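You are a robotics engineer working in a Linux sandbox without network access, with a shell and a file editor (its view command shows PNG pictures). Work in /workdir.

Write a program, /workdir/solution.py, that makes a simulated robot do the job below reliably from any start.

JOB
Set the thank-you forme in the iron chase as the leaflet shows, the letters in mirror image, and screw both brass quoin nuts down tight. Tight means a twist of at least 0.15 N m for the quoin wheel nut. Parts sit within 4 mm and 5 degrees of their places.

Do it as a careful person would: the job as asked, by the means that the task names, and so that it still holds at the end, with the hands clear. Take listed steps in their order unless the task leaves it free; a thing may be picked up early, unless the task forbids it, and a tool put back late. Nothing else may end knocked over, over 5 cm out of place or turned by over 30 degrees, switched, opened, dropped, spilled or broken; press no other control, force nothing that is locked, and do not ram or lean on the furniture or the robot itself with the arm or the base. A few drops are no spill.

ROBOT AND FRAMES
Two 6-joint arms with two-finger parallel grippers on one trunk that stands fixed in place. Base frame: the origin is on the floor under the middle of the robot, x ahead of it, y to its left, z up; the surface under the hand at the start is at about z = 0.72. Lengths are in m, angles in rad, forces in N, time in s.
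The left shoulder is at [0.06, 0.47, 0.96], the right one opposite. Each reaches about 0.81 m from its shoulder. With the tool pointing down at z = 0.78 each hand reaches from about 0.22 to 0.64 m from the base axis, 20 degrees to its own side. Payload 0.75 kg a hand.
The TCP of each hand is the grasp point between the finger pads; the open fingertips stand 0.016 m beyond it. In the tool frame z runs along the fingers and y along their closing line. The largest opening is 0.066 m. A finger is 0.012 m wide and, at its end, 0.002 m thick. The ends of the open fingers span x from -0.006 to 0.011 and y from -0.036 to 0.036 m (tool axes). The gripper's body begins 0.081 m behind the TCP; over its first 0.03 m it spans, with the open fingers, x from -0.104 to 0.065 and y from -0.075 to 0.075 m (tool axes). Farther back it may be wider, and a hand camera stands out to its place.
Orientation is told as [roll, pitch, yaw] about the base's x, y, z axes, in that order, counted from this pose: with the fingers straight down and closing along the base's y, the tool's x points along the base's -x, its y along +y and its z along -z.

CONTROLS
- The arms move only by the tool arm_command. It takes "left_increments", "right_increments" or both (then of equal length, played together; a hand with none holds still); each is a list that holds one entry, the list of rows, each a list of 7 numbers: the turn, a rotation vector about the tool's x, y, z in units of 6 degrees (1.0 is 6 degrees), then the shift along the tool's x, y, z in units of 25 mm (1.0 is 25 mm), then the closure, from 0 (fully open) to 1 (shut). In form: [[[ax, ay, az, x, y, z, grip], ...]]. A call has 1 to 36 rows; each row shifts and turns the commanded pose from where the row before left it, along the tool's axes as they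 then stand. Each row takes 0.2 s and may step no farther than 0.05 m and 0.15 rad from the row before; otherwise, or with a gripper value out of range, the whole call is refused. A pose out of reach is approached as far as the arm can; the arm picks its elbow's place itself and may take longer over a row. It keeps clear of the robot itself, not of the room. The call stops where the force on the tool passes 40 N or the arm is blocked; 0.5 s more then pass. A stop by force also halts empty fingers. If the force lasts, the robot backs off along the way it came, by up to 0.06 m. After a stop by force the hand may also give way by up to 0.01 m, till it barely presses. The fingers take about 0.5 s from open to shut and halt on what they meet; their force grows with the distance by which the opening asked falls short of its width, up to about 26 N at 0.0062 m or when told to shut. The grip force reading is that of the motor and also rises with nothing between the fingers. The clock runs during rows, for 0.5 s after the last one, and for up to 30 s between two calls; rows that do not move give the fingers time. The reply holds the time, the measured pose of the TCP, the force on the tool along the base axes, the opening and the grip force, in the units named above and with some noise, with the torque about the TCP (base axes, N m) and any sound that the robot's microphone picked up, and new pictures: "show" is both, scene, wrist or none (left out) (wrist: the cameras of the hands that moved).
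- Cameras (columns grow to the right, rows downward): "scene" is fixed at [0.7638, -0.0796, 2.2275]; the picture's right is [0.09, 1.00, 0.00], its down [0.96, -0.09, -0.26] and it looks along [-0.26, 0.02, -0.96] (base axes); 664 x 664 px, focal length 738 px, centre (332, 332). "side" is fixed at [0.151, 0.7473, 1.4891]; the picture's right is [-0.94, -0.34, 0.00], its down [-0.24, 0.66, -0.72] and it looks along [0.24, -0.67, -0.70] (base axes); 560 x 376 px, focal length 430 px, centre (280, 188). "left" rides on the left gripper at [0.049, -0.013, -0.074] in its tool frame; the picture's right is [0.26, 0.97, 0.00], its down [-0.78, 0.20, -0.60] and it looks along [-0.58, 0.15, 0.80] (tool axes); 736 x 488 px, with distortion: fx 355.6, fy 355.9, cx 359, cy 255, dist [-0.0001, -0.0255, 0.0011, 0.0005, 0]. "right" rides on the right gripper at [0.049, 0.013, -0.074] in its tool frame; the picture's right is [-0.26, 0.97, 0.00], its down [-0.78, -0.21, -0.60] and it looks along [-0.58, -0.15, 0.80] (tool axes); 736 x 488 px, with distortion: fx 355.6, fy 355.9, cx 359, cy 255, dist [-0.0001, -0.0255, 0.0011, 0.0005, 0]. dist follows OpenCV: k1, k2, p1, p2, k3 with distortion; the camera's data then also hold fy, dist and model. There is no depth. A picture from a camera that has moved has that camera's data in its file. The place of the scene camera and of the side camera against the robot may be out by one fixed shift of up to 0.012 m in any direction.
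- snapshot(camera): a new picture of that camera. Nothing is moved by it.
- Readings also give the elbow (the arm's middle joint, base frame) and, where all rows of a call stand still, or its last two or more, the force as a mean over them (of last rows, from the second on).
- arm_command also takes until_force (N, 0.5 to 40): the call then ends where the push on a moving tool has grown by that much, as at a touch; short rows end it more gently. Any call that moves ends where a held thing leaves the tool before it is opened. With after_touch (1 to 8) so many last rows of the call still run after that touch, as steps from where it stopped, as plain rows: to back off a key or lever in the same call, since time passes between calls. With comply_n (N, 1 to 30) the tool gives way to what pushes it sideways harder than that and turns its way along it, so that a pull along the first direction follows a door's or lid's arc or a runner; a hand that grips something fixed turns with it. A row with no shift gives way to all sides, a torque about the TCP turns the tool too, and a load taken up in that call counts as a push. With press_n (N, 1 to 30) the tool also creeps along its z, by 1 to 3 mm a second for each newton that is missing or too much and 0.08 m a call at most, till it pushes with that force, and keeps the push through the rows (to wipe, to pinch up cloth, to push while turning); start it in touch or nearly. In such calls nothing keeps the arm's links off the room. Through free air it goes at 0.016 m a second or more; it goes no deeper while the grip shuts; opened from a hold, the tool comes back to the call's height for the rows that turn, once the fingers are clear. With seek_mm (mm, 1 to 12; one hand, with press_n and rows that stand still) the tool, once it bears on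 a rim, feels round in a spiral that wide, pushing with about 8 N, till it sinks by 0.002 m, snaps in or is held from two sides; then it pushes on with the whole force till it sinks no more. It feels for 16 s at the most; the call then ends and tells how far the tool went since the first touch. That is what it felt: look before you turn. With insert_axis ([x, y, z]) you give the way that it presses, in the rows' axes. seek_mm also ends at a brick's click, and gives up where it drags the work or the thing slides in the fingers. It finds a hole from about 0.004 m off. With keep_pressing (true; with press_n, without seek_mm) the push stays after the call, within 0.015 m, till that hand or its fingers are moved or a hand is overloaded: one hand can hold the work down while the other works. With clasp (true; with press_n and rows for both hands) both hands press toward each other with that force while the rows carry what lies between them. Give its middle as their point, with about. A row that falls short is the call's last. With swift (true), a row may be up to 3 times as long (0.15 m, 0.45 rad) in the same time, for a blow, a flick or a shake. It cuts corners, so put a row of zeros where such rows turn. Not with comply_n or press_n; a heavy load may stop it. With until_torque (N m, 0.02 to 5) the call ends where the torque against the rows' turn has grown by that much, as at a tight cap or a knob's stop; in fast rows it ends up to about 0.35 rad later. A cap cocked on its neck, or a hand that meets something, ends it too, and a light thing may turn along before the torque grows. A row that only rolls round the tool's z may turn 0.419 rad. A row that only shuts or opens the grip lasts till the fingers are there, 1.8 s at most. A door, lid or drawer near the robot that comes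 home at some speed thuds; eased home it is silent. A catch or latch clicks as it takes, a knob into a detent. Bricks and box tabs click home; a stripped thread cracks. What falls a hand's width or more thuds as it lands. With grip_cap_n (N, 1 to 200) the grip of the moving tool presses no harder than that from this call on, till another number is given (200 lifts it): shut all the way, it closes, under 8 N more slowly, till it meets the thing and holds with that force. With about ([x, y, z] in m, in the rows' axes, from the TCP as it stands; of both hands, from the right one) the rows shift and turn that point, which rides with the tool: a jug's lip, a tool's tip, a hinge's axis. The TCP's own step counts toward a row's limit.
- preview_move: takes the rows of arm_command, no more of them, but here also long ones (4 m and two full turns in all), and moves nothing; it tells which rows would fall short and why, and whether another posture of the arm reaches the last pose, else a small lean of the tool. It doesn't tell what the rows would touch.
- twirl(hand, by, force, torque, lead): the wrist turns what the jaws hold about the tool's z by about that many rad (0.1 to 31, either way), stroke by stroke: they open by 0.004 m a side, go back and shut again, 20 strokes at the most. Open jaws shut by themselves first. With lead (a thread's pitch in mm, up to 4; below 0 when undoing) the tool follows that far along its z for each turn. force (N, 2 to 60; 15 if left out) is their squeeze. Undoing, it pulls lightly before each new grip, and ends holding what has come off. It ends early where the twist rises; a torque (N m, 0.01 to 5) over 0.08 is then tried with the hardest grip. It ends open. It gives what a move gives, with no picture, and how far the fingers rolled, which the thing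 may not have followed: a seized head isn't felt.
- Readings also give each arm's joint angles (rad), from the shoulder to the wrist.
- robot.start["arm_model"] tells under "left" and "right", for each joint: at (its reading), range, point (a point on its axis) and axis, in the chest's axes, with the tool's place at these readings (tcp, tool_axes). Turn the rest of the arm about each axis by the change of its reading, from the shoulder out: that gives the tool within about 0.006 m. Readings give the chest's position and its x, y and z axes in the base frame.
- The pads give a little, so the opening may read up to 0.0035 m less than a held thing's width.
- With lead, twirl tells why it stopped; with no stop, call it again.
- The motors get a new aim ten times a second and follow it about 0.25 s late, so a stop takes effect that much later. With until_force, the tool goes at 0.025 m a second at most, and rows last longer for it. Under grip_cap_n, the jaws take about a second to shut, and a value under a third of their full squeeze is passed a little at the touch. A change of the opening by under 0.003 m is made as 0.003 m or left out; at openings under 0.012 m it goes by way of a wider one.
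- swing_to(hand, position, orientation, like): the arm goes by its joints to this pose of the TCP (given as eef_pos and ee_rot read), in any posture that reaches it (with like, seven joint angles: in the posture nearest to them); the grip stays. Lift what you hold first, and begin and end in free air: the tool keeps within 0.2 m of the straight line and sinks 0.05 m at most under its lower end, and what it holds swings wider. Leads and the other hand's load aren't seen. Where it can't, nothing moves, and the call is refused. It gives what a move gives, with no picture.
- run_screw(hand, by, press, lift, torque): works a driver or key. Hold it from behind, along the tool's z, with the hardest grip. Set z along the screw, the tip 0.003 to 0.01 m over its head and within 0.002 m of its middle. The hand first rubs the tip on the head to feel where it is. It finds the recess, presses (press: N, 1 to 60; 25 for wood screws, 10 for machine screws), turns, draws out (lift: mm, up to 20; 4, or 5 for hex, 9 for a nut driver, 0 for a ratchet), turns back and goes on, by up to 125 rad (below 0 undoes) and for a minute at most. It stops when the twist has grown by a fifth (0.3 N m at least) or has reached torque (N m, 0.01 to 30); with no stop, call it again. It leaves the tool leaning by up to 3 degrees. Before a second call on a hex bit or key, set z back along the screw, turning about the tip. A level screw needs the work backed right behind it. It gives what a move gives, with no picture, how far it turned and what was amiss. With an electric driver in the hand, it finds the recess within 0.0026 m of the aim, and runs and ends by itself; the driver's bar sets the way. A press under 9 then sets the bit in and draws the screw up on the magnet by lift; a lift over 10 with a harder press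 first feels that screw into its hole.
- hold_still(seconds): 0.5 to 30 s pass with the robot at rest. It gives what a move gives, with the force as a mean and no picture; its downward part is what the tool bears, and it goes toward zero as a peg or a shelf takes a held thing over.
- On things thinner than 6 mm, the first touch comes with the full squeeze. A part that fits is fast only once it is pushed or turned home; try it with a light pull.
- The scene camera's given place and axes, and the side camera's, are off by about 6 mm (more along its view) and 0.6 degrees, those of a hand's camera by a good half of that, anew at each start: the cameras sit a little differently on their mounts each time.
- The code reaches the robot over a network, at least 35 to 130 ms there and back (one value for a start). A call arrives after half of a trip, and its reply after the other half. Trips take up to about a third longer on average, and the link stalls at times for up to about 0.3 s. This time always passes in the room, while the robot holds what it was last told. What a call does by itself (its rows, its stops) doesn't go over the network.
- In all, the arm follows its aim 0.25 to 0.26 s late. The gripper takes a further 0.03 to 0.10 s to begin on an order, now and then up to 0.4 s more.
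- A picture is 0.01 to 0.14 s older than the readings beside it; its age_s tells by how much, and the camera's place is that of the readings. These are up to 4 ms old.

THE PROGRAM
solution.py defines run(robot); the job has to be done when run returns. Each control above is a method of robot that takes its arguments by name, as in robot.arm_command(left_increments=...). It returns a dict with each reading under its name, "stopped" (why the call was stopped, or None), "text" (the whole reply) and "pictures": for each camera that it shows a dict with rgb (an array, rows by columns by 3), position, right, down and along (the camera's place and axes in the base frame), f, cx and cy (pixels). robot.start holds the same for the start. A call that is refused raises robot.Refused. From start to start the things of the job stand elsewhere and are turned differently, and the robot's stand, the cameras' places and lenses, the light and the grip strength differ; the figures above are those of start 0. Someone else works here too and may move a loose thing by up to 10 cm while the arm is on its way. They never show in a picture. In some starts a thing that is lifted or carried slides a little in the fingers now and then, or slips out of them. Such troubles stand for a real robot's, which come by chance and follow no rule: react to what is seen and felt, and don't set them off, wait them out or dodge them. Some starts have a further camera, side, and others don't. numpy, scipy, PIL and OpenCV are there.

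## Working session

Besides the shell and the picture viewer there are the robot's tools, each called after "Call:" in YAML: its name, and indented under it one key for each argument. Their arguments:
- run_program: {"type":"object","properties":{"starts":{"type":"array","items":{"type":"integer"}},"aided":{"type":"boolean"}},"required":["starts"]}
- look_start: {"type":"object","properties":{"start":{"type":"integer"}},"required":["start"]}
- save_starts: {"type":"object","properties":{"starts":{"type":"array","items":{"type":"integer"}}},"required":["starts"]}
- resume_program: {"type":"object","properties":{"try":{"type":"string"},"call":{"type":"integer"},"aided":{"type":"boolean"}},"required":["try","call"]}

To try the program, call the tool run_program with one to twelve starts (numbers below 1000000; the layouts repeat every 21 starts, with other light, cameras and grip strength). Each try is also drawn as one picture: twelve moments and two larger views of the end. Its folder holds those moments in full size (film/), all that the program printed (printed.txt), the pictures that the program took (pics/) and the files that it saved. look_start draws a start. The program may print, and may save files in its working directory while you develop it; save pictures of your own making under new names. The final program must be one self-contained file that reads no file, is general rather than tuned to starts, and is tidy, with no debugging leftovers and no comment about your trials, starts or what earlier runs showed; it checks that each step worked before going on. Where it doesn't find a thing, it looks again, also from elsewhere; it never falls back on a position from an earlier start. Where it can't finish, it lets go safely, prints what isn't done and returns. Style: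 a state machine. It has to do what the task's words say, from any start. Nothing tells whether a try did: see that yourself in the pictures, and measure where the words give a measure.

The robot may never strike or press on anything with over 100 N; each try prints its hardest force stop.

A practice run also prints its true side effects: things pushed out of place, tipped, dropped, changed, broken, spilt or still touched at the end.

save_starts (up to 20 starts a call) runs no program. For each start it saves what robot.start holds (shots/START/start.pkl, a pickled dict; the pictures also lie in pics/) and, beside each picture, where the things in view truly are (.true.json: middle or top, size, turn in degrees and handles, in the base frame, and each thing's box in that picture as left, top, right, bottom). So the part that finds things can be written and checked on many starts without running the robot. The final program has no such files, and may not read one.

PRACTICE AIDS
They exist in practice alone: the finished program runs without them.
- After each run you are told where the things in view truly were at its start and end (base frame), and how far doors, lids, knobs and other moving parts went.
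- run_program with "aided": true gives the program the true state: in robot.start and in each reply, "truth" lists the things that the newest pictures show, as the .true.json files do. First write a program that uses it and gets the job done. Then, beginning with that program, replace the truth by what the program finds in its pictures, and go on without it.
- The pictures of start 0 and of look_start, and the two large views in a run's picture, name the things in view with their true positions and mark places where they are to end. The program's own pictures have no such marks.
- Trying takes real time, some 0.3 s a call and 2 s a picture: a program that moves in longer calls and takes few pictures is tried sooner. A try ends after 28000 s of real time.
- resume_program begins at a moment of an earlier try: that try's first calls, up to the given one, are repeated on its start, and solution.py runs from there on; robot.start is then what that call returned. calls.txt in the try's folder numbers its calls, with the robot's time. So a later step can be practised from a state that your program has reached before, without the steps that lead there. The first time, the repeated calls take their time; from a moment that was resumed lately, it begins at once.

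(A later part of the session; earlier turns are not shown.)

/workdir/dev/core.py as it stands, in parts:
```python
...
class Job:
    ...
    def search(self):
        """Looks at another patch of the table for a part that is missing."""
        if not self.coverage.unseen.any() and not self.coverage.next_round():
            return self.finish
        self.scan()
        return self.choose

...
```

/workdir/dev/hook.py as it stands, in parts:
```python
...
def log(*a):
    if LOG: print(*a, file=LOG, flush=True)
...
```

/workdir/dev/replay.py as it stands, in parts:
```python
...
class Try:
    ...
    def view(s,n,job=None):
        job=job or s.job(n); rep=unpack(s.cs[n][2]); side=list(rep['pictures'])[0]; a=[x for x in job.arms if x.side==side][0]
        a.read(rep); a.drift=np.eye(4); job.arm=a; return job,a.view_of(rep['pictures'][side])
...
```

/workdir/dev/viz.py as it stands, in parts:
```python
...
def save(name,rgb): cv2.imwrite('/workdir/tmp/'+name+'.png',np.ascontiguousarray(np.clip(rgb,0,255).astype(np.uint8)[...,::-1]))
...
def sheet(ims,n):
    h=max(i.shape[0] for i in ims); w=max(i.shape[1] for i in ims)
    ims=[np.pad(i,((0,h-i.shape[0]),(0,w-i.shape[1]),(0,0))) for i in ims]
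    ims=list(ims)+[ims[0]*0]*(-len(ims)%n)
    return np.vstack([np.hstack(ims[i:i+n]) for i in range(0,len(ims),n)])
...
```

```bash
cd /workdir; cat src/90_job.py
```

```text
# ------------------------------------------------------------------ the job

PARKS = {"left": hand_pose(340, 517, 930, 0.17), "right": hand_pose(340, -517, 930, -0.17)}
# Views of the chase: the spot in it (for the left arm), the camera's distance, the hand's facing and the slant.
CHASE_VIEWS = [((0, 0), 330, 0.0, 0.2), ((0, 0), 270, 1.1, 0.3), ((-40, 40), 190, 2.0, 0.3), ((40, 40), 170, 0.6, 0.1),
               ((-40, -40), 170, -0.5, 0.2), ((0, 0), 270, -1.2, 0.3), ((-40, 40), 200, -2.1, 0.3)]
MOST_SETBACKS = 16
MOST_PUSHES = 10
MOST_TURNS = 40
TIGHT = 0.17
# Where a nut is tried on its stud: along the camera's line of sight, which is the least sure, and across it.
NUT_TRIES = [(0, 0), (-1.3, 0), (1.3, 0), (0, -1.2), (0, 1.2), (-2.6, 0), (2.6, 0)]


class Job:
    """The state machine. A state is a method that does one step, checks it and returns the next state."""

    def __init__(self, robot):
        self.robot, self.room = robot, Room()
        self.arms = [Arm(robot, side) for side in SHOULDERS]
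        self.to_do = forme()
        self.calibration = self.coverage = None
        self.thing = self.plan = None
        self.expected = []
        self.reviewed = False
        self.refusals = self.pushes = 0

    @property
    def slot(self):
        return self.to_do[0]

    @property
    def goal(self):
        return self.room.chase @ self.slot.pose

    def run(self):
        state = self.prepare
        while state:
            state = self.step(state)
        if self.to_do:
            print("Not done:", ", ".join(slot.kind.name for slot in self.to_do))

    def step(self, state):
        try:
            return state()
        except (Setback, self.robot.Refused) as setback:
            print(f"{state.__name__}: {setback}")
            if not self.to_do or self.slot.setbacks > MOST_SETBACKS + 4:
                return None
            self.slot.setbacks += 1
            return self.recover

    # Moves and looks that several states share.

    def nearest_arm(self, point):
        return min(self.arms, key=lambda arm: length(point - SHOULDERS[arm.side]))

    def park(self, arm):
        if not arm.parked:
            arm.drift = np.eye(4)
            arm.follow(self.room.route(arm, PARKS[arm.side]))
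            arm.parked = True

    def travel(self, arm, pose, opening=None):
        """Takes an arm to a pose, with the other one out of its way."""
        for other in self.arms:
            if other is not arm:
                self.park(other)
        self.arm, arm.parked, arm.drift = arm, False, np.eye(4)
        if opening is not None:
            arm.asked_opening = opening
        arm.follow(self.room.route(arm, pose))
        arm.anchor()

    def view_from_above(self, arm, sights, distance, facing=None, slant=0.0):
        pose = self.room.viewpoint(arm, sights, distance, facing, slant)
        if pose is None:
            return None
        self.travel(arm, pose, FULL_OPENING)
        return arm.look()

    def lift(self, height=HOVER):
        self.arm.glide(raised(self.arm.pose, height))

    def align(self, view):
        """Corrects the arm's pose, and the view's, by where the chase shows."""
        found = fit_pose([view], chase_shape, self.room.chase, [1, 1, 0.6, 0.003, 0.003, 0.003], (6, 5, 4),
                         self.room.boxes() + self.room.studs())
        if found.matched > 25 and found.share > 0.5 and length(found.values[:3]) < 2.5:
            correction = self.room.chase @ inverse(found.pose)
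            self.arm.drift, view.pose = correction @ self.arm.drift, correction @ view.pose

    def locate(self, view, reach):
        """Updates the present thing's pose from a view, and says whether it shows well enough."""
        found = max((find_near(view, Thing(self.thing.kind, pose), reach, self.room.obstacles(self.thing))
                     for pose in [self.thing.pose] + self.expected), key=lambda fitted: fitted.matched * fitted.share)
        sure = found.share > 0.55 and found.matched > 20 and found.doubt[:2].max() < 1.2
        if sure:
            self.thing.pose, self.expected = found.pose, []
        return sure

    def locate_in_chase(self):
        self.arm.grip(FULL_OPENING)
        view = self.arm.look()
        for facing in (0.0, 1.2, -1.2, None):
            if view:
                self.align(view)
                if self.locate(view, 12):
                    return
            if facing is not None:
                view = self.view_from_above(self.arm, self.thing.box.surface(50), 200, facing)
        self.lose()

    def lose(self):
        """Gives up what was known of the present thing, so that it is searched for."""
        self.room.forget(self.thing)
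        self.coverage = Coverage(origin(self.thing.pose), [self.room.leaflet])
        self.arm.load, self.expected = None, []
        raise Setback(f"the {self.thing.kind.name} is not where it was")

    def check_hold(self):
        self.thing.pose = self.arm.pose @ self.arm.in_hand
        if not -4.5 < self.arm.opening - self.plan.width < 2:
            self.lose()

    def look_at_load(self):
        """Finds how the thing sits in the fingers; gives the view with the thing blanked out."""
        arm = self.arm
        view = arm.look()
        self.check_hold()
        found = find_in_hand(view, arm)
        if found.share > 0.5 and found.matched > 15:
            arm.in_hand = inverse(arm.pose) @ found.pose
        view.hide(Box(arm.pose @ arm.in_hand, arm.load.kind.size).surface(50), 6)
        return view

    def hand_for(self, pose):
        return pose @ inverse(self.arm.in_hand)

    def let_go(self):
        arm = self.arm
        self.thing.pose = arm.pose @ arm.in_hand
        arm.grip(self.plan.width + RELEASE)
        arm.load = None
        self.lift()

    # The states.

    def prepare(self):
        """Parks the arms, finds the cameras on the hands, and the chase and the leaflet on the table."""
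        for arm in self.arms:
            arm.anchor()
            seen = arm.find_mount(self.robot.start["pictures"][arm.side])
            self.park(arm)
            if not seen:
                arm.find_mount(arm.picture())
        scene = View(self.robot.snapshot(camera="scene")["pictures"]["scene"])
        (chase, chase_score), (leaflet, leaflet_score) = find_chase(scene), find_leaflet(scene)
        if chase_score < 0.3:
            raise Setback("the chase is not in sight")
        self.room.chase, self.calibration = chase, Calibration(chase)
        if leaflet_score > 0.5:
            self.room.leaflet = leaflet_box(leaflet)
        return self.calibrate

    def calibrate(self):
        """Measures the chase and each arm's joint offsets."""
        room, calibration = self.room, self.calibration
        for arm in self.arms:
            if arm.errors.any():
                continue
            mirror = np.sign(SHOULDERS[arm.side][1])
            views = [self.view_from_above(arm, moved(room.chase, FRAME_BAND.points / 2 + (x, mirror * y, 0)),
                                          distance + 15 * self.slot.setbacks, mirror * facing, slant)
                     for (x, y), distance, facing, slant in CHASE_VIEWS]
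            if not calibration.add([view for view in views if view]):
                raise Setback("the views of the chase do not agree")
            chase = calibration.chase_at(calibration.values)
            room.leaflet.pose = shift(*origin(chase - room.chase)) @ room.leaflet.pose
            room.chase = chase
        self.calibration, self.coverage = None, Coverage(origin(room.chase), [room.bed(), room.leaflet])
        return self.survey

    def scan(self):
        coverage = self.coverage
        spots = coverage.next_spots(self.arm.side)
        view = self.view_from_above(self.nearest_arm(spots.mean(0)), spots, coverage.DISTANCES[coverage.round],
                                    coverage.FACINGS[coverage.round])
        if view:
            coverage.tick_off(self.room.spot(view)[0])

    def survey(self):
        """Looks over the whole table once."""
        self.scan()
        return self.choose if self.coverage.roughly_done() else self.survey

    def choose(self):
        """Takes up the next slot: with the part that is in it already, or with one from the table."""
        if not self.to_do or self.slot.setbacks > MOST_SETBACKS:
            return self.finish
        slot, self.pushes = self.slot, 0
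        if slot in self.room.placed:
            self.thing = self.room.placed[slot]
            return {QUOIN: self.check_quoin, NUT: self.screw}.get(slot.kind, self.nudge)
        if not self.reviewed and (slot.kind is QUOIN or slot.setbacks > 1):
            return self.review
        if slot.kind is NUT and slot.offered:
            return self.check_stud
        candidates = sorted((thing for thing in self.room.loose if thing.kind is slot.kind), key=lambda thing: -thing.score)
        if not candidates:
            return self.search
        self.thing = candidates[slot.setbacks // 2 % len(candidates)]
        return self.inspect

    def search(self):
        """Looks at another patch of the table for a part that is missing."""
        if not self.coverage.unseen.any() and not self.coverage.next_round():
            return self.finish
        self.scan()
        return self.choose

    def inspect(self):
        """Makes sure from near by what the part is, how it lies and what lies round it."""
        thing = self.thing
        for facing in (None, 1.0):
            view = self.view_from_above(self.nearest_arm(origin(thing.pose)), thing.box.surface(50),
                                        200 + thing.kind.size[0] / 4, facing)
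            found = [other for other in self.room.spot(view)[1] if other.kind is thing.kind] if view else []
            if found:
                self.thing = min(found, key=lambda other: length(origin(other.pose - thing.pose)))
                return self.grasp
        self.lose()

    def grasp(self):
        thing = self.thing
        plan = self.plan = plan_transfer(self.room, self.arms, self.slot, thing)
        arm, thing.pose = plan.arm, plan.pose
        self.travel(arm, raised(thing.pose @ plan.skew @ plan.grip, HOVER), FULL_OPENING)
        found = find_near(arm.look(), thing, 7, self.room.obstacles(thing))
        if min(found.share, found.least_share) < max(0.45 - 0.03 * self.slot.setbacks, 0.3):
            raise Setback("the part does not show under the hand")
        hand = found.pose @ plan.skew @ plan.grip
        above = raised(hand, max(thing.kind.size[2] + 5 - tip_of(plan.grip)[2], 0))
        arm.asked_opening = plan.opening
        arm.glide(above)
        arm.settle(above, 2.5)
        if not arm.descend(hand):
            raise Setback("the fingers do not get down beside the part")
        arm.settle(hand, 2, 2)
        arm.grip(0)
        arm.load, arm.in_hand = thing, centred(inverse(arm.pose) @ found.pose @ plan.skew, plan.grip)
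        self.check_hold()
        found = find_in_hand(arm.look(), arm, standing=True)
        if found.share < 0.45 - 0.05 * self.slot.setbacks:
            self.lose()
        arm.in_hand = inverse(arm.pose) @ found.pose
        self.room.forget(thing)
        self.lift()
        self.look_at_load()
        self.refusals = 0
        return self.carry

    def carry(self):
        """Takes the load to its slot; or to a free spot, if it needs another grip or the slot keeps refusing it."""
        lay_aside = self.refusals >= (4 if self.slot.kind is QUOIN else 2) or self.slot.setbacks > MOST_SETBACKS
        self.plan = plan_delivery(self.room, self.slot, self.plan, lay_aside)
        self.travel(self.arm, raised(self.hand_for(self.plan.target), HOVER - 6))
        self.check_hold()
        if self.plan.staged:
            self.reviewed &= not lay_aside
            return self.stage
        self.refusals += 1
        return {QUOIN: self.seat_quoin, NUT: self.start_nut}.get(self.slot.kind, self.set_down)

    def stage(self):
        """Lays the part on the table, to be taken again with another grip or by the other arm."""
        self.look_at_load()
        if not self.arm.descend(self.hand_for(raised(self.plan.target, -0.5)), 6):
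            self.room.taken.append(Box(self.plan.target, self.thing.kind.size))
            raise Setback("something lies on the spot")
        self.let_go()
        self.thing.pose, self.thing.score = self.plan.target, 1.0
        self.room.loose.append(self.thing)
        return self.choose

    def line_up(self, height):
        """Brings the load this far over its set-down, by a fresh look at it and at the chase."""
        self.align(self.look_at_load())
        hand = raised(self.hand_for(self.plan.target), height)
        self.arm.glide(hand)
        self.arm.settle(hand, 1.5)

    def leave_in_chase(self, pose):
        self.let_go()
        self.thing.pose = pose
        self.room.placed[self.slot] = self.thing
        return self.choose

    def set_down(self):
        """Lays the part on the chase's bed, near its slot."""
        self.line_up(25)
        if not self.arm.descend(raised(self.hand_for(self.plan.target), -0.5), 6):
            raise Setback("the part does not get down to the bed")
        self.check_hold()
        self.reviewed = False
        return self.leave_in_chase(level(*origin(self.thing.pose)[:2], BED, heading(self.thing.pose)))

    def nudge(self):
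        """Pushes the part towards the far left corner, a stroke at a time, until it sits in its slot."""
        thing, room = self.thing, self.room
        self.locate_in_chase()
        gaps = gaps_to(room.chase, thing, self.goal)
        for axis in np.argsort(-gaps):
            if gaps[axis] > self.slot.play + 0.15 * max(0, self.pushes - 4) and self.pushes < MOST_PUSHES:
                push = plan_push(room, self.arms, thing, self.goal, axis, min(4 + self.pushes, 9))
                if push:
                    self.push(push)
                    return self.nudge
        if gaps.max() > 3.5 and self.pushes == MOST_PUSHES:
            raise Setback("the part does not go into its slot")
        for slot, other in room.placed.items():
            if other is not thing and other.overlaps(thing):
                other.pose = room.chase @ slot.pose
        return self.next_slot

    def push(self, push):
        arm = push.arm
        self.pushes += 1
        self.travel(arm, raised(push.start, 24), push.opening)
        arm.settle(raised(push.start, 24), 2.5)
        if arm.descend(push.start):
            arm.glide(push.end, 2.5, free=False)
            self.expected = [push.outcome]
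            back = origin(push.start - push.end)
            arm.glide(shift(*back * min(1, 11 / length(back))) @ push.end, free=False)
        self.lift()

    def review(self):
        """Looks the forme over; every part that is not at home in its slot is taken up again."""
        room, astray = self.room, []
        sights = moved(room.chase, FRAME_BAND.points * 0.8)
        view = self.view_from_above(self.nearest_arm(origin(room.chase)), sights, 240)
        if view:
            self.align(view)
            for slot, self.thing in room.placed.items():
                if slot.kind not in (QUOIN, NUT):
                    self.expected = [room.chase @ slot.pose]
                    if not self.locate(view, 4) or gaps_to(room.chase, self.thing, room.chase @ slot.pose).max() > slot.play:
                        astray.append(slot)
        self.to_do, self.expected, self.reviewed = astray + self.to_do, [], True
        return self.choose

    def seat_quoin(self):
        """Lowers the quoin over its stud."""
        self.line_up(22)
        if not self.arm.peck(raised(self.hand_for(self.plan.target), 8), 14):
            raise Setback("the quoin does not go over its stud")
        return self.sink_quoin

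    def sink_quoin(self):
        """Lowers the quoin in beside the forme as far as the fingers can follow, and lets it drop home."""
        arm = self.arm
        for yaw in (0, 0, 0.007, -0.007, 0.014, -0.014):
            hand = self.hand_for(self.plan.target @ turn(2, yaw))
            arm.glide(raised(hand, 9), 5, free=False)
            arm.descend(raised(hand, -1))
            self.align(self.look_at_load())
            if moved(arm.pose @ arm.in_hand, QUOIN_ENDS)[:, 2].max() < BED + WALL - 1.5:
                return self.leave_in_chase(self.goal)
        raise Setback("the quoin does not go in beside the forme")

    def check_quoin(self):
        self.locate_in_chase()
        return self.next_slot

    def start_nut(self):
        """Stands the nut on its stud and turns it on, so far that a light pull does not lift it."""
        arm, self.slot.offered = self.arm, True
        for attempt, offset in enumerate(NUT_TRIES):
            if attempt % 3 == 0:
                self.look_at_load()
            sight = (self.plan.target - self.hand_for(self.plan.target) @ arm.mount)[:2, 3]
            nut = shift(*np.array([sight, [-sight[1], sight[0]]]).T @ offset / length(sight), 0) @ self.plan.target
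            arm.glide(self.hand_for(raised(nut, 10)))
            arm.settle(self.hand_for(raised(nut, 10)), 1.5, 2)
            arm.glide(self.hand_for(nut), 4, free=False)
            arm.follow(self.hand_for(nut @ turn(2, -np.linspace(0, NUT_START, 10))), free=False)
            if arm.held_down():
                return self.leave_in_chase(raised(self.goal, 8))
            self.lift(5)
        raise Setback("the nut does not take the thread")

    def check_stud(self):
        """Sees whether a nut that was lost near the stud is on it after all."""
        sights = Box(self.goal, NUT.size).surface(50)
        view = self.view_from_above(self.nearest_arm(origin(self.goal)), sights, 170)
        self.slot.offered = False
        found = view and find_on_stud(view, self.goal)
        if found and found.share > 0.6 and found.matched > 15:
            self.room.placed[self.slot] = Thing(NUT, found.pose)
        return self.choose

    def nut_height(self):
        """How high the nut stands on its stud, or None if it takes a look from elsewhere to tell."""
        found = find_on_stud(self.arm.look(), self.goal)
        if found.share < 0.6 or found.matched < 15:
            return None
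        self.thing.pose = found.pose
        return origin(found.pose - self.goal)[2]

    def screw(self):
        """Gives the nut one more turn, until it is down on the quoin and has held against the twist in two grips."""
        slot, nut, seat = self.slot, self.thing, self.goal
        arm, hands = plan_stroke(self.room, self.arms, nut, seat)
        above = raised(hands, origin(nut.pose - seat)[2] + 9)
        for index in (0, len(hands) // 2, -1):
            self.travel(arm, above[index], NUT_OPENING)
            height = self.nut_height()
            if height is not None:
                break
        else:
            self.lose()
        tight = slot.firm_readings >= 5 and height < 3
        if tight or slot.turns == MOST_TURNS:
            if not tight:
                print("Not done: a nut does not feel tight")
            self.lift()
            return self.next_slot
        slot.turns += 1
        if index:
            self.travel(arm, above[0])
        hands = raised(hands, max(0, height - 1))
        arm.descend(hands[0])
        arm.settle(hands[0], 2.5)
        if arm.miss(hands[0]) < 4:
            arm.grip(0)
            if abs(arm.opening - NUT.size[1]) < 3.5:
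                firm = arm.wring(hands, len(hands) if height > 2.2 else 3, TIGHT)
                slot.firm_readings += firm * (height < 3)
            arm.grip(NUT_OPENING)
            arm.anchor()
        return self.screw

    def next_slot(self):
        self.to_do.pop(0)
        return self.choose

    def recover(self):
        """Gets the hand clear after a setback and goes on from what it holds."""
        arm = self.arm
        if not arm.load:
            arm.grip(min(arm.opening + RELEASE, FULL_OPENING))
        self.lift(max(0, TABLE + 55 - tip_of(arm.pose)[2]))
        arm.anchor()
        if self.coverage is None:
            if self.slot.setbacks > MOST_SETBACKS:
                return self.finish
            return self.calibrate if self.calibration else self.prepare
        if arm.load:
            self.check_hold()
            return self.carry
        return self.choose

    def finish(self):
        for arm in self.arms:
            self.park(arm)


def run(robot):
    Job(robot).run()
```

```bash
cd /workdir/dev; cat hook.py opt_full.py lg.py replay.py resume.py viz.py t41.py t62.py ed.py
```

```text
import pickle, time, traceback, io, zlib, base64
np.set_printoptions(precision=1, suppress=True, linewidth=200)


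class Recorder:
    """Development aid: keeps every reply so that a try can be replayed."""
    def __init__(self, robot):
        self.robot, self.start, self.Refused = robot, robot.start, robot.Refused
        self.file = open('calls.pkl', 'wb'); self.n = 0; self.truth = {}; self.last = robot.start
        self.keep('start', {}, robot.start)
    def keep(self, name, args, reply):
        r = dict(reply) if isinstance(reply, dict) else reply
        if isinstance(r, dict) and 'time_s' in r: self.last = reply
        if isinstance(r, dict) and name != 'start':
            for l in r.get('text', '').split('\n'):
                if l and l != 'taken' and not l.startswith(('left_', 'right_', 'left joints', 'right joints', 'time', 'chest', 'truth', 'stops so far')): log('   >> #%d' % self.n, l[:200])
        if isinstance(r, dict) and r.get('pictures'):
            r['pictures'] = {k: dict(p, rgb=cv2.imencode('.png', p['rgb'])[1]) for k, p in r['pictures'].items()}
        pickle.dump((name, args, r), self.file); self.file.flush()
    def __getattr__(self, name):
        def call(**args):
            self.n += 1
            try: reply = getattr(self.robot, name)(**args)
            except self.Refused as e:
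                self.keep(name, args, str(e)); raise
            self.keep(name, args, reply)
            return reply
        return call


def freeze(job, extra=None):
    class P(pickle.Pickler):
        def persistent_id(s, o):
            if o is job.robot: return 'robot'
            if isinstance(o, Kind): return o.name
            if isinstance(o, np.ndarray) and o.ndim == 3 and o.shape[0] > 300 and o.shape[2] == 3: return 'none'
            if isinstance(o, Calibration): return 'none'
            if isinstance(o, type) and globals().get(o.__name__) is o: return 'class ' + o.__name__
    f = io.BytesIO(); P(f).dump(({k: v for k, v in vars(job).items() if not callable(v)}, extra)); return zlib.compress(f.getvalue())


def thaw(blob, robot):
    class U(pickle.Unpickler):
        def persistent_load(s, k):
            if k.startswith('class '): return globals()[k[6:]]
            return robot if k == 'robot' else None if k == 'none' else [x for x in KINDS if x.name == k][0]
    d, extra = U(io.BytesIO(zlib.decompress(blob))).load(); job = Job(robot); vars(job).update(d); return job, extra


LOG = None
def log(*a):
    if LOG: print(*a, file=LOG, flush=True)
def xyw(P): return '%.1f %.1f %.1f %.1fd' % (*origin(P), np.degrees(heading(P)))
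def tilt_of(P): return round(float(np.degrees(np.arccos(min(1, abs(P[2, 2]))))))


def instrument(job):
    rb = job.robot; G = globals(); states = open('states.pkl', 'wb')
    def truth_of(thing):
        best = None
        for t in rb.last.get('truth') or []:
            c = np.array(t['centre']) * 1000; d = c - origin(thing @ shift(0, 0, 7))
            if best is None or length(d[:2]) < length(best[0][:2]): best = d, t
        return '' if best is None or length(best[0][:2]) > 15 else ' true-fit %s z%.1f %.1fd' % (best[0][:2], best[1]['foot_top_z'][0] * 1000 - origin(thing)[2], wrap(best[1]['yaw'] - np.degrees(heading(thing)), 90))
    def wrapf(name, after):
        f = G[name]
        def g(*a, **k):
            r = f(*a, **k); after(r, *a, **k); return r
        G[name] = g
    wrapf('find_near', lambda r, v, t, *a: log('   #%d near' % rb.n, t.kind.name, 'sh %.2f n %d' % (r.share, r.matched), 'moved', untwist(inverse(t.pose) @ r.pose) * [1, 1, 1, 57, 57, 57], 'doubt', r.doubt[:3], truth_of(r.pose)))
    wrapf('find_in_hand', lambda r, v, a, **k: log('   #%d in hand sh %.2f n %d' % (rb.n, r.share, r.matched), r.values * [1, 1, 1, 57, 57, 57], 'open %.1f' % a.opening, truth_of(r.pose)))
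    wrapf('plan_transfer', lambda p, *a: log('   plan', p.arm.side, 'tilt', tilt_of(p.grip), 'tip', tip_of(p.grip), 'w', p.width, 'skew %d %.0f' % (tilt_of(p.skew), np.degrees(heading(p.skew))) * (not np.allclose(p.skew, np.eye(4))), 'staged' if p.staged else 'gap %s' % origin(job.goal - p.target)[:2], xyw(p.target)))
    wrapf('plan_push', lambda p, room, arms, t, goal, axis, *a: log('   push axis', axis, 'gaps', gaps_to(room.chase, t, goal), *(['NONE'] if p is None else [p.arm.side, 'tilt', tilt_of(p.start), 'open', p.opening, 'stroke %.1f' % length(origin(p.end - p.start))])))
    def wrapm(cls, name, after, before=lambda *a, **k: None):
        f = getattr(cls, name)
        def g(*a, **k):
            b = before(*a, **k); r = f(*a, **k); after(b, r, *a, **k); return r
        setattr(cls, name, g)
    wrapm(Arm, 'settle', lambda b, r, a, T, *x: log('     settle %.1f -> %.1f in %d' % (b[0], a.miss(T), rb.n - b[1])), lambda a, T, *x: (a.miss(T), rb.n))
    F = lambda a: np.array(a.reply[a.side + '_contact_force'])
    wrapm(Arm, 'follow', lambda b, r, a, T, *x, **k: k.get('free', True) or log('     #%d contact miss' % rb.n, tip_of(a.pose) - tip_of(T[-1]), 'F', F(a), 'tq %.2f' % a.torque, 'op %.1f' % a.opening, 'q3 %.2f' % a.joints[2]))
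    wrapf('find_on_stud', lambda r, v, seat: log('   #%d on stud' % rb.n, origin(inverse(seat) @ r.pose), 'sh %.2f n %d' % (r.share, r.matched)))
    wrapf('plan_stroke', lambda r, *a: job.slot.turns or log('   stroke', r[0].side, len(r[1]), 'tilt', tilt_of(r[1][0])))
    wrapf('plan_delivery', lambda p, room, slot, old, aside: np.allclose(p.target, old.target) or log('   delivery', 'staged' if p.staged else 'gap %s' % origin(job.goal - p.target)[:2], xyw(p.target)))
    wrapm(Arm, 'wring', lambda b, r, a, *x: log('     wring', r, 'tq %.2f' % a.torque, 'J6 turned %.2f' % (a.joints[5] - b)), lambda a, *x: a.joints[5])
    wrapm(Arm, 'held_down', lambda b, r, a: log('     held', r))
    wrapm(Job, 'align', lambda b, r, j, v: log('     align', tip_of(j.arm.pose) - b), lambda j, v: tip_of(j.arm.pose))
    wrapm(Room, 'spot', lambda b, r, *a: log('   #%d spot' % rb.n, ' '.join('%s:%.2f' % (t.kind.name[:3], t.score) for t in r[1])))
    step = job.step
    def logged(state):
        log('#%d t%.0f cpu%.0f %s %s' % (rb.n, rb.last['time_s'], time.process_time(), state.__name__, job.slot.kind.name if job.to_do else ''))
        pickle.dump((rb.n, state.__name__, freeze(job)), states); states.flush()
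        return step(state)
    job.step = logged


def run(robot):
    global LOG
    LOG = open('log.txt', 'w'); robot = Recorder(robot); G = globals(); real = print
    G['print'] = lambda *a, **k: (real(*a, **k), k or real('!! #%d' % robot.n, *a, file=LOG, flush=True))
    if 'RESUME' in G:
        job, first = thaw(base64.b64decode(RESUME[1]), robot)[0], RESUME[0]
        if 'before' in G: before(job)
    else:
        job, first = Job(robot), 'prepare'
        if 'choose_slots' in G: job.to_do = choose_slots(job)
    instrument(job)
    try:
        state = getattr(job, first)
        while state and robot.n < G.get('MOST_CALLS', 2600): state = job.step(state)
        print('to do', len(job.to_do))
        pickle.dump((robot.n, 'end', freeze(job)), open('states.pkl', 'ab'))
        if 'after' in G: after(job)
    except Exception:
        traceback.print_exc(); log(traceback.format_exc())
MOST_SETBACKS = 8
MOST_CALLS = 2100
"""lg.py RUN FROM TO [short]: the log between two call numbers, compact."""
import re,sys
def show(run,a,b,short=False):
    n=0; out=[]
    for l in open(f'/workdir/runs/{run}/log.txt'):
        l=re.sub(r'\s+',' ',l.strip()); m=re.search(r'#(\d+)',l)
        if m: n=int(m.group(1))
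        if not a<=n<=b or 'stops so far' in l or l.startswith('>>') and 'stopped' in l: continue
        if re.match(r'#\d+ t\d+',l):
            w=l.split()
            if w[3] in('choose','next_slot','carry','survey','search'): continue
            out.append('\n%s %s %s:'%(w[0],w[3],w[4][:5] if len(w)>4 else '')); continue
        if short and l.startswith(('align','settle')): continue
        if ' spot' in l[:12] and short: continue
        l=re.sub(r'^#\d+ ','',l).replace('contact miss ','').replace('[ ','[').replace(' ]',']'); l=re.sub(r' doubt \[.*?\]','',l)
        if short: l=re.sub(r' q3 [\d.]+| sh [\d.]+ n \d+| true-fit.*','',l)
        out.append(l[:150 if not l.startswith('!!') else 90]+' |')
    print(' '.join(out))
if __name__=='__main__': show(sys.argv[1],int(sys.argv[2]),int(sys.argv[3]),len(sys.argv)>4)
"""Helpers to look into a recorded try."""
from fake import *
import core,viz,io,zlib,sys
src=open('/workdir/dev/hook.py').read(); exec(src[:src.index('LOG = None')],core.__dict__)
np.set_printoptions(precision=1,suppress=True,linewidth=200)
class Try:
    def __init__(s,run):
        s.run=run; s.cs=calls(run); s.states=[]
        with open(f'/workdir/runs/{run}/states.pkl','rb') as f:
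            while True:
                try: s.states.append(pickle.load(f))
                except EOFError: break
    def job(s,n,after=False):
        """The job as it entered the state in which call n was made (or the next state)."""
        k=max(i for i,x in enumerate(s.states) if x[0]<n)+after
        r=Holder(); r.start=unpack(s.cs[0][2]); r.Refused=Exception; return core.thaw(s.states[k][2],r)[0]
    def view(s,n,job=None):
        job=job or s.job(n); rep=unpack(s.cs[n][2]); side=list(rep['pictures'])[0]; a=[x for x in job.arms if x.side==side][0]
        a.read(rep); a.drift=np.eye(4); job.arm=a; return job,a.view_of(rep['pictures'][side])
    def blob(s,n,name=None):
        import base64
        x=[x for x in s.states if x[0]==n and name in (None,x[1])][-1]; return x[1],base64.b64encode(x[2]).decode()
def edges_pic(v,shape,pose,blockers=(),reach=4,im=None,s=1):
    im=viz.pic(v,s) if im is None else im; o=visible_outline(v,shape,pose,blockers).placed(pose)
    if len(o.points):
        px,nr,ok=v.edges(o,reach); p=v.project(o.points); good=ok&(length(px-p)<1.4); viz.dots(im,p[good],(0,255,0),s,1); viz.dots(im,p[~good],(255,0,0),s,1)
    return im
def state(T,n,name=None):
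    x=[x for x in T.states if x[0]==n and name in (None,x[1])][0]
    r=Holder(); r.start=unpack(T.cs[0][2]); r.Refused=Exception; return core.thaw(x[2],r)[0]
"""resume.py RUN STATECALL [STATE] extra.py...: builds a solution that goes on from a recorded state."""
from replay import *
import build
T=Try(sys.argv[1]); rest=sys.argv[3:]; name=rest.pop(0) if rest and not rest[0].endswith('.py') else None
n=int(sys.argv[2]); x=[x for x in T.states if x[0]==n and name in (None,x[1])][0]
import base64
open('/workdir/solution.py','w').write(build.core()+'\n\n'+open('hook.py').read()+'\nRESUME = %r\n'%((x[1],base64.b64encode(x[2]).decode()),)+''.join('\n'+open(f).read() for f in rest)); print(x[1])
import numpy as np, cv2
def save(name,rgb): cv2.imwrite('/workdir/tmp/'+name+'.png',np.ascontiguousarray(np.clip(rgb,0,255).astype(np.uint8)[...,::-1]))
def dots(im,uv,c=(255,0,0),s=1,r=1):
    for u in np.reshape(uv,(-1,2)):
        if abs(u).max()<5000: cv2.circle(im,(int(((u[0]+.5)*s-.5)*16),int(((u[1]+.5)*s-.5)*16)),int(r*16),c,-1,cv2.LINE_AA,4)
    return im
def pic(v,s=1,gain=1.3):
    im=np.clip(v.rgb*gain,0,255).astype(np.uint8)
    c,_=cv2.findContours(v.free,cv2.RETR_LIST,cv2.CHAIN_APPROX_SIMPLE); cv2.drawContours(im,c,-1,(0,0,255),1)
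    return cv2.resize(im,None,fx=s,fy=s,interpolation=cv2.INTER_CUBIC) if s!=1 else im
def sheet(ims,n):
    h=max(i.shape[0] for i in ims); w=max(i.shape[1] for i in ims)
    ims=[np.pad(i,((0,h-i.shape[0]),(0,w-i.shape[1]),(0,0))) for i in ims]
    ims=list(ims)+[ims[0]*0]*(-len(ims)%n)
    return np.vstack([np.hstack(ims[i:i+n]) for i in range(0,len(ims),n)])
def plot(series,w=480,h=320,xr=None,yr=None,title='',line=False):
    im=np.full((h,w,3),255,np.uint8); X=np.concatenate([np.ravel(s[0]) for s in series]); Y=np.concatenate([np.ravel(s[1]) for s in series])
    xr=xr or (X.min(),X.max()); yr=yr or (Y.min(),Y.max())
    f=lambda x,y:(int(30+(x-xr[0])/(xr[1]-xr[0]+1e-9)*(w-40)),int(h-20-(y-yr[0])/(yr[1]-yr[0]+1e-9)*(h-35)))
    for ax,r in enumerate((xr,yr)):
        st=10**np.floor(np.log10((r[1]-r[0])/2+1e-9)); st*=2 if (r[1]-r[0])/st>12 else 1
        for t in np.arange(np.ceil(r[0]/st),r[1]/st+1e-6)*st:
            a,b=(f(t,yr[0]),f(t,yr[1])) if ax==0 else (f(xr[0],t),f(xr[1],t)); cv2.line(im,a,b,(150,)*3 if abs(t)<1e-9 else (228,)*3)
            cv2.putText(im,f'{t:g}',(a[0]-8,h-5) if ax==0 else (0,a[1]+3),0,.35,(0,0,0))
    cols=[(220,0,0),(0,150,0),(0,0,230),(200,140,0),(160,0,180),(0,170,190),(0,0,0),(130,130,130)]
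    for k,(x,y) in enumerate(series):
        P=[f(a,b) for a,b in zip(np.ravel(x),np.ravel(y))]
        for p in P: cv2.circle(im,p,2,cols[k%8],-1)
        if line and P: cv2.polylines(im,[np.array(P,np.int32)],False,cols[k%8])
    cv2.putText(im,title,(35,12),0,.45,(0,0,0)); return im
from replay import *
from core import *
import re
for run in sys.argv[1:]:
    T=Try(run); n=int(re.search(r'!! #(\d+) grasp: no way',open(f'/workdir/runs/{run}/log.txt').read()).group(1)); j=state(T,n,'grasp')
    print(run,n,[(t.kind.name[:5],origin(t.pose)[:2].round().tolist(),round(np.degrees(heading(t.pose))),round(t.score,2),'*'*(t is j.thing)) for t in j.room.loose])
    g=grips_for(j.thing.kind)
    for a in j.arms:
        for p in twins(j.thing):
            s=a.strain(p@g.poses); c=g.clearance(p,APPROACH,j.room.obstacles(j.thing)); print(a.side,round(length((origin(j.thing.pose)-SHOULDERS[a.side])[:2])),np.isfinite(s).sum(),(c>0.5).sum(),(np.isfinite(s)&(c>.5)).sum())
    print('leaflet',origin(j.room.leaflet.pose),np.degrees(heading(j.room.leaflet.pose)))
from replay import *
from core import *
import core,time
def tilt(P): return round(np.degrees(np.arccos(abs(P[2,2]))))
for run,n in (('017_start4',None),('016_start10',None),('017_start8',None)):
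    import re
    T=Try(run); L=open(f'/workdir/runs/{run}/log.txt').read(); m=re.search(r'!! #(\d+) grasp: no way',L)
    if not m: print(run,'none'); continue
    j=state(T,int(m.group(1)),'grasp'); t0=time.time()
    try:
        p=plan_transfer(j.room,j.arms,j.slot,j.thing); print(run,j.thing.kind.name,origin(j.thing.pose),p.arm.side,'lean',tilt(p.grip),'tip',tip_of(p.grip),'skew',tilt(p.skew),np.degrees(heading(p.skew)).round(),p.opening,p.staged,origin(p.target),round(time.time()-t0,1))
    except Setback as e: print(run,e)
def sub(f,a,b):
    f='/workdir/'+f if '/' in f else '/workdir/src/'+f
    s=open(f).read(); assert s.count(a)==1,(f,a[:60],s.count(a)); open(f,'w').write(s.replace(a,b))
def between(f,a,b,new):
    """Replaces from a up to (not including) b."""
    f='/workdir/'+f if '/' in f else '/workdir/src/'+f
    s=open(f).read(); assert s.count(a)==1,(f,a[:60],s.count(a)); i=s.index(a); j=s.index(b,i+1) if b else len(s); open(f,'w').write(s[:i]+new+s[j:])
```

```bash
cd /workdir/dev; python lg.py 018_start16 100 200 | cut -c1-220
```

```text
spot reg:0.94 nar:0.66 | 
#102 inspect narro: spot nar:0.98 wid:0.85 | 
#105 grasp narro: plan right tilt 32 tip [-64.5 0. 5.] w 16 gap [4.8 36.] 539.1 37.0 726.0 3.8d | near narrow furniture sh 0.95 n 105 moved [1. -0.4 -0.5 -0. 0. -0.2] true-fit [-4. -2.3] z0.5 -0.6d | settle 3.1 -> 1.0 in
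#117 set_down narro: in hand sh 1.00 n 55 [0.1 0. 0.1 -0.1 -0.2 -0.] open 14.8 true-fit [-3.1 -4.1] z0.4 0.0d | align [-0.6 -0.9 -0.2] | settle 1.5 -> 3.9 in 3 | [0.9 2.8 0.3] F [-10. -17.2 4.1] tq 0.01 op 14.8 q3 0.66 |
#125 nudge narro: align [-0.1 0.1 -0.1] | near narrow furniture sh 0.94 n 103 moved [-0.9 -0.6 -0.4 -0. -0. -0.3] true-fit [-1.2 -3.5] z0.4 -0.9d | push axis 1 gaps [12.5 29.1] left tilt 21 open 56 stroke 38.0 | settle 2
#133 nudge narro: align [-0. 0.4 0.1] | near narrow furniture sh 0.00 n 0 moved [-6. -8.4 0. 0. -0. -0.] | align [0.1 -0.2 0.] | near narrow furniture sh 0.00 n 0 moved [-0. -1.2 0. 0. -0. -0.] | align [-0.5 0.1 -0.2] | 
#145 recover narro: 
#148 inspect narro: spot nar:0.94 | 
#152 grasp narro: plan right tilt 32 tip [-64.5 0. 5.] w 16 gap [4.8 36.] 539.1 37.0 726.0 3.8d | near narrow furniture sh 0.90 n 99 moved [1.7 -0.2 -0.4 -0. 0. -0.1] true-fit [-4.5 -3.7] z0.4 -0.2d | settle 4.4 -> 0.8 i
#159 recover narro: 
#162 review narro: align [0.3 0.4 -0.2] | 
#165 inspect narro: spot nar:0.84 | 
#168 grasp narro: plan right tilt 32 tip [-64.5 0. 5.] w 16 gap [4.8 36.] 539.1 37.0 726.0 3.8d | !! #169 grasp: stopped in row 23 (right hand): the force on the tool passed its limit at 5 | 
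#169 recover narro: 
#172 inspect narro: spot nar:0.94 | 
#175 grasp narro: plan right tilt 32 tip [-64.5 0. 5.] w 16 gap [4.8 36.] 539.1 37.0 726.0 3.8d | near narrow furniture sh 0.97 n 107 moved [1.8 -0.3 -0.4 -0. 0. -0.1] true-fit [-4.6 -3.8] z0.4 -0.2d | settle 2.3 -> 2.3 
#181 recover narro: 
#184 inspect narro: spot nar:0.95 | 
#187 grasp narro: plan right tilt 32 tip [-64.5 0. 5.] w 16 gap [4.8 36.] 539.1 37.0 726.0 3.8d | near narrow furniture sh 0.93 n 102 moved [1.8 -0.4 -0.5 -0. 0. -0.] true-fit [-4.7 -3.8] z0.5 -0.2d | settle 2.4 -> 2.4 i
#193 recover narro: 
#196 inspect narro: spot nar:0.94 | 
#199 grasp narro: plan right tilt 32 tip [-64.5 0. 5.] w 16 gap [4.8 36.] 539.1 37.0 726.0 3.8d |
```

```bash
cd /workdir/dev; python - <<'E'
import re
n=0
for l in open('/workdir/runs/018_start16/log.txt'):
    m=re.search(r'#(\d+)',l)
    if m: n=int(m.group(1))
    if 105<=n<=182: print(re.sub(r'\s+',' ',l.strip())[:230])
E
cat > t64.py <<'E'
from replay import *
from core import *
T=Try(sys.argv[1]); ims=[]
for n in map(int,sys.argv[2:]):
    while not T.cs[n][2].get('pictures'): n+=1
    j,v=T.view(n); im=viz.pic(v); cv2.putText(im,str(n),(5,20),0,.7,(255,255,0),2); ims.append(im)
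viz.save('a',viz.sheet(ims,2))
E
python t64.py 018_start16 108 112 118 126 134 137
```

```text
#105 spot nar:0.98 wid:0.85
#105 t254 cpu74 grasp narrow furniture
plan right tilt 32 tip [-64.5 0. 5. ] w 16 gap [ 4.8 36. ] 539.1 37.0 726.0 3.8d
#108 near narrow furniture sh 0.95 n 105 moved [ 1. -0.4 -0.5 -0. 0. -0.2] doubt [0.2 0.1 0.2] true-fit [-4. -2.3] z0.5 -0.6d
settle 3.1 -> 1.0 in 1
#111 contact miss [ 0.4 -0.9 -0.1] F [-5.2 -1.9 4.6] tq -0.05 op 28.1 q3 2.01
settle 1.0 -> 1.0 in 0
#113 in hand sh 0.98 n 54 [ 1.5 0.1 -0.1 -0.1 -0.1 0.4] open 14.8 true-fit [-4.9 -2.5] z0.5 0.1d
#115 in hand sh 0.87 n 48 [ 0. -0.1 -0.1 -0. 0.1 -0.1] open 14.8 true-fit [-5. -2.7] z1.8 0.1d
#115 t276 cpu79 carry narrow furniture
delivery gap [11.8 27.1] 532.1 46.0 726.0 3.8d
#117 t282 cpu79 set_down narrow furniture
#118 in hand sh 1.00 n 55 [ 0.1 0. 0.1 -0.1 -0.2 -0. ] open 14.8 true-fit [-3.1 -4.1] z0.4 0.0d
align [-0.6 -0.9 -0.2]
settle 1.5 -> 3.9 in 3
#123 contact miss [0.9 2.8 0.3] F [-10. -17.2 4.1] tq 0.01 op 14.8 q3 0.66
#125 t293 cpu79 choose narrow furniture
#125 t293 cpu79 nudge narrow furniture
align [-0.1 0.1 -0.1]
#127 near narrow furniture sh 0.94 n 103 moved [-0.9 -0.6 -0.4 -0. -0. -0.3] doubt [0.9 0.1 0.2] true-fit [-1.2 -3.5] z0.4 -0.9d
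push axis 1 gaps [12.5 29.1] left tilt 21 open 56 stroke 38.0
settle 2.2 -> 2.2 in 0
#131 contact miss [ 3.6 -5.2 10.1] F [-3.6 3.1 8.5] tq 0.05 op 56.2 q3 0.66
#132 contact miss [ 4.3 -4.3 11. ] F [ 9.4 -6.9 12.5] tq 0.08 op 56.2 q3 0.67
#133 t314 cpu79 nudge narrow furniture
align [-0. 0.4 0.1]
#135 near narrow furniture sh 0.00 n 0 moved [-6. -8.4 0. 0. -0. -0. ] doubt [2. 2. 0.2]
align [ 0.1 -0.2 0. ]
#138 near narrow furniture sh 0.00 n 0 moved [-0. -1.2 0. 0. -0. -0. ] doubt [2. 2. 0.2]
align [-0.5 0.1 -0.2]
#141 near narrow furniture sh 0.00 n 0 moved [ 0. -0. 0. 0. -0. -0.] doubt [2. 2. 0.2]
align [-0.3 0.1 -0.1]
#145 near narrow furniture sh 0.00 n 0 moved [ 0. -0. 0. 0. -0. -0.] doubt [2. 2. 0.2]
!! #145 nudge: the narrow furniture is not where it was
#145 t338 cpu81 recover narrow furniture
#148 t341 cpu81 choose narrow furniture
#148 t341 cpu81 inspect narrow furniture
#152 spot nar:0.94
#152 t352 cpu83 grasp narrow furniture
plan right tilt 32 tip [-64.5 0. 5. ] w 16 gap [ 4.8 36. ] 539.1 37.0 726.0 3.8d
#155 near narrow furniture sh 0.90 n 99 moved [ 1.7 -0.2 -0.4 -0. 0. -0.1] doubt [0.2 0.1 0.2] true-fit [-4.5 -3.7] z0.4 -0.2d
settle 4.4 -> 0.8 in 1
#158 contact miss [ 3.9 -3. 5.5] F [-13.9 6.4 17.7] tq 0.08 op 27.8 q3 2.09
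#159 contact miss [ 3.7 -2.8 7.2] F [-4.3 1.8 17.3] tq 0.24 op 27.8 q3 2.09
!! #159 grasp: the fingers do not get down beside the part
#159 t369 cpu88 recover narrow furniture
#162 t373 cpu88 choose narrow furniture
#162 t373 cpu88 review narrow furniture
align [ 0.3 0.4 -0.2]
#165 t381 cpu88 choose narrow furniture
#165 t381 cpu88 inspect narrow furniture
#168 spot nar:0.84
#168 t387 cpu90 grasp narrow furniture
plan right tilt 32 tip [-64.5 0. 5. ] w 16 gap [ 4.8 36. ] 539.1 37.0 726.0 3.8d
>> #169 stopped in row 23 (right hand): the force on the tool passed its limit at 58 N (the readings are from after the stop); the commanded pose is now the measured one
!! #169 grasp: stopped in row 23 (right hand): the force on the tool passed its limit at 58 N (the readings are from after the stop); the commanded pose is now the measured one
#169 t399 cpu95 recover narrow furniture
#172 t402 cpu95 choose narrow furniture
#172 t402 cpu95 inspect narrow furniture
#175 spot nar:0.94
#175 t407 cpu97 grasp narrow furniture
plan right tilt 32 tip [-64.5 0. 5. ] w 16 gap [ 4.8 36. ] 539.1 37.0 726.0 3.8d
#178 near narrow furniture sh 0.97 n 107 moved [ 1.8 -0.3 -0.4 -0. 0. -0.1] doubt [0.2 0.1 0.2] true-fit [-4.6 -3.8] z0.4 -0.2d
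settle 2.3 -> 2.3 in 0
#180 contact miss [ 1.9 -2.6 5.5] F [-9. 2.6 20. ] tq 0.10 op 27.8 q3 2.09
#181 contact miss [ 4. -3.2 7.4] F [-17.1 7.1 20.5] tq -0.05 op 27.8 q3 2.09
!! #181 grasp: the fingers do not get down beside the part
#181 t423 cpu101 recover narrow furniture
```

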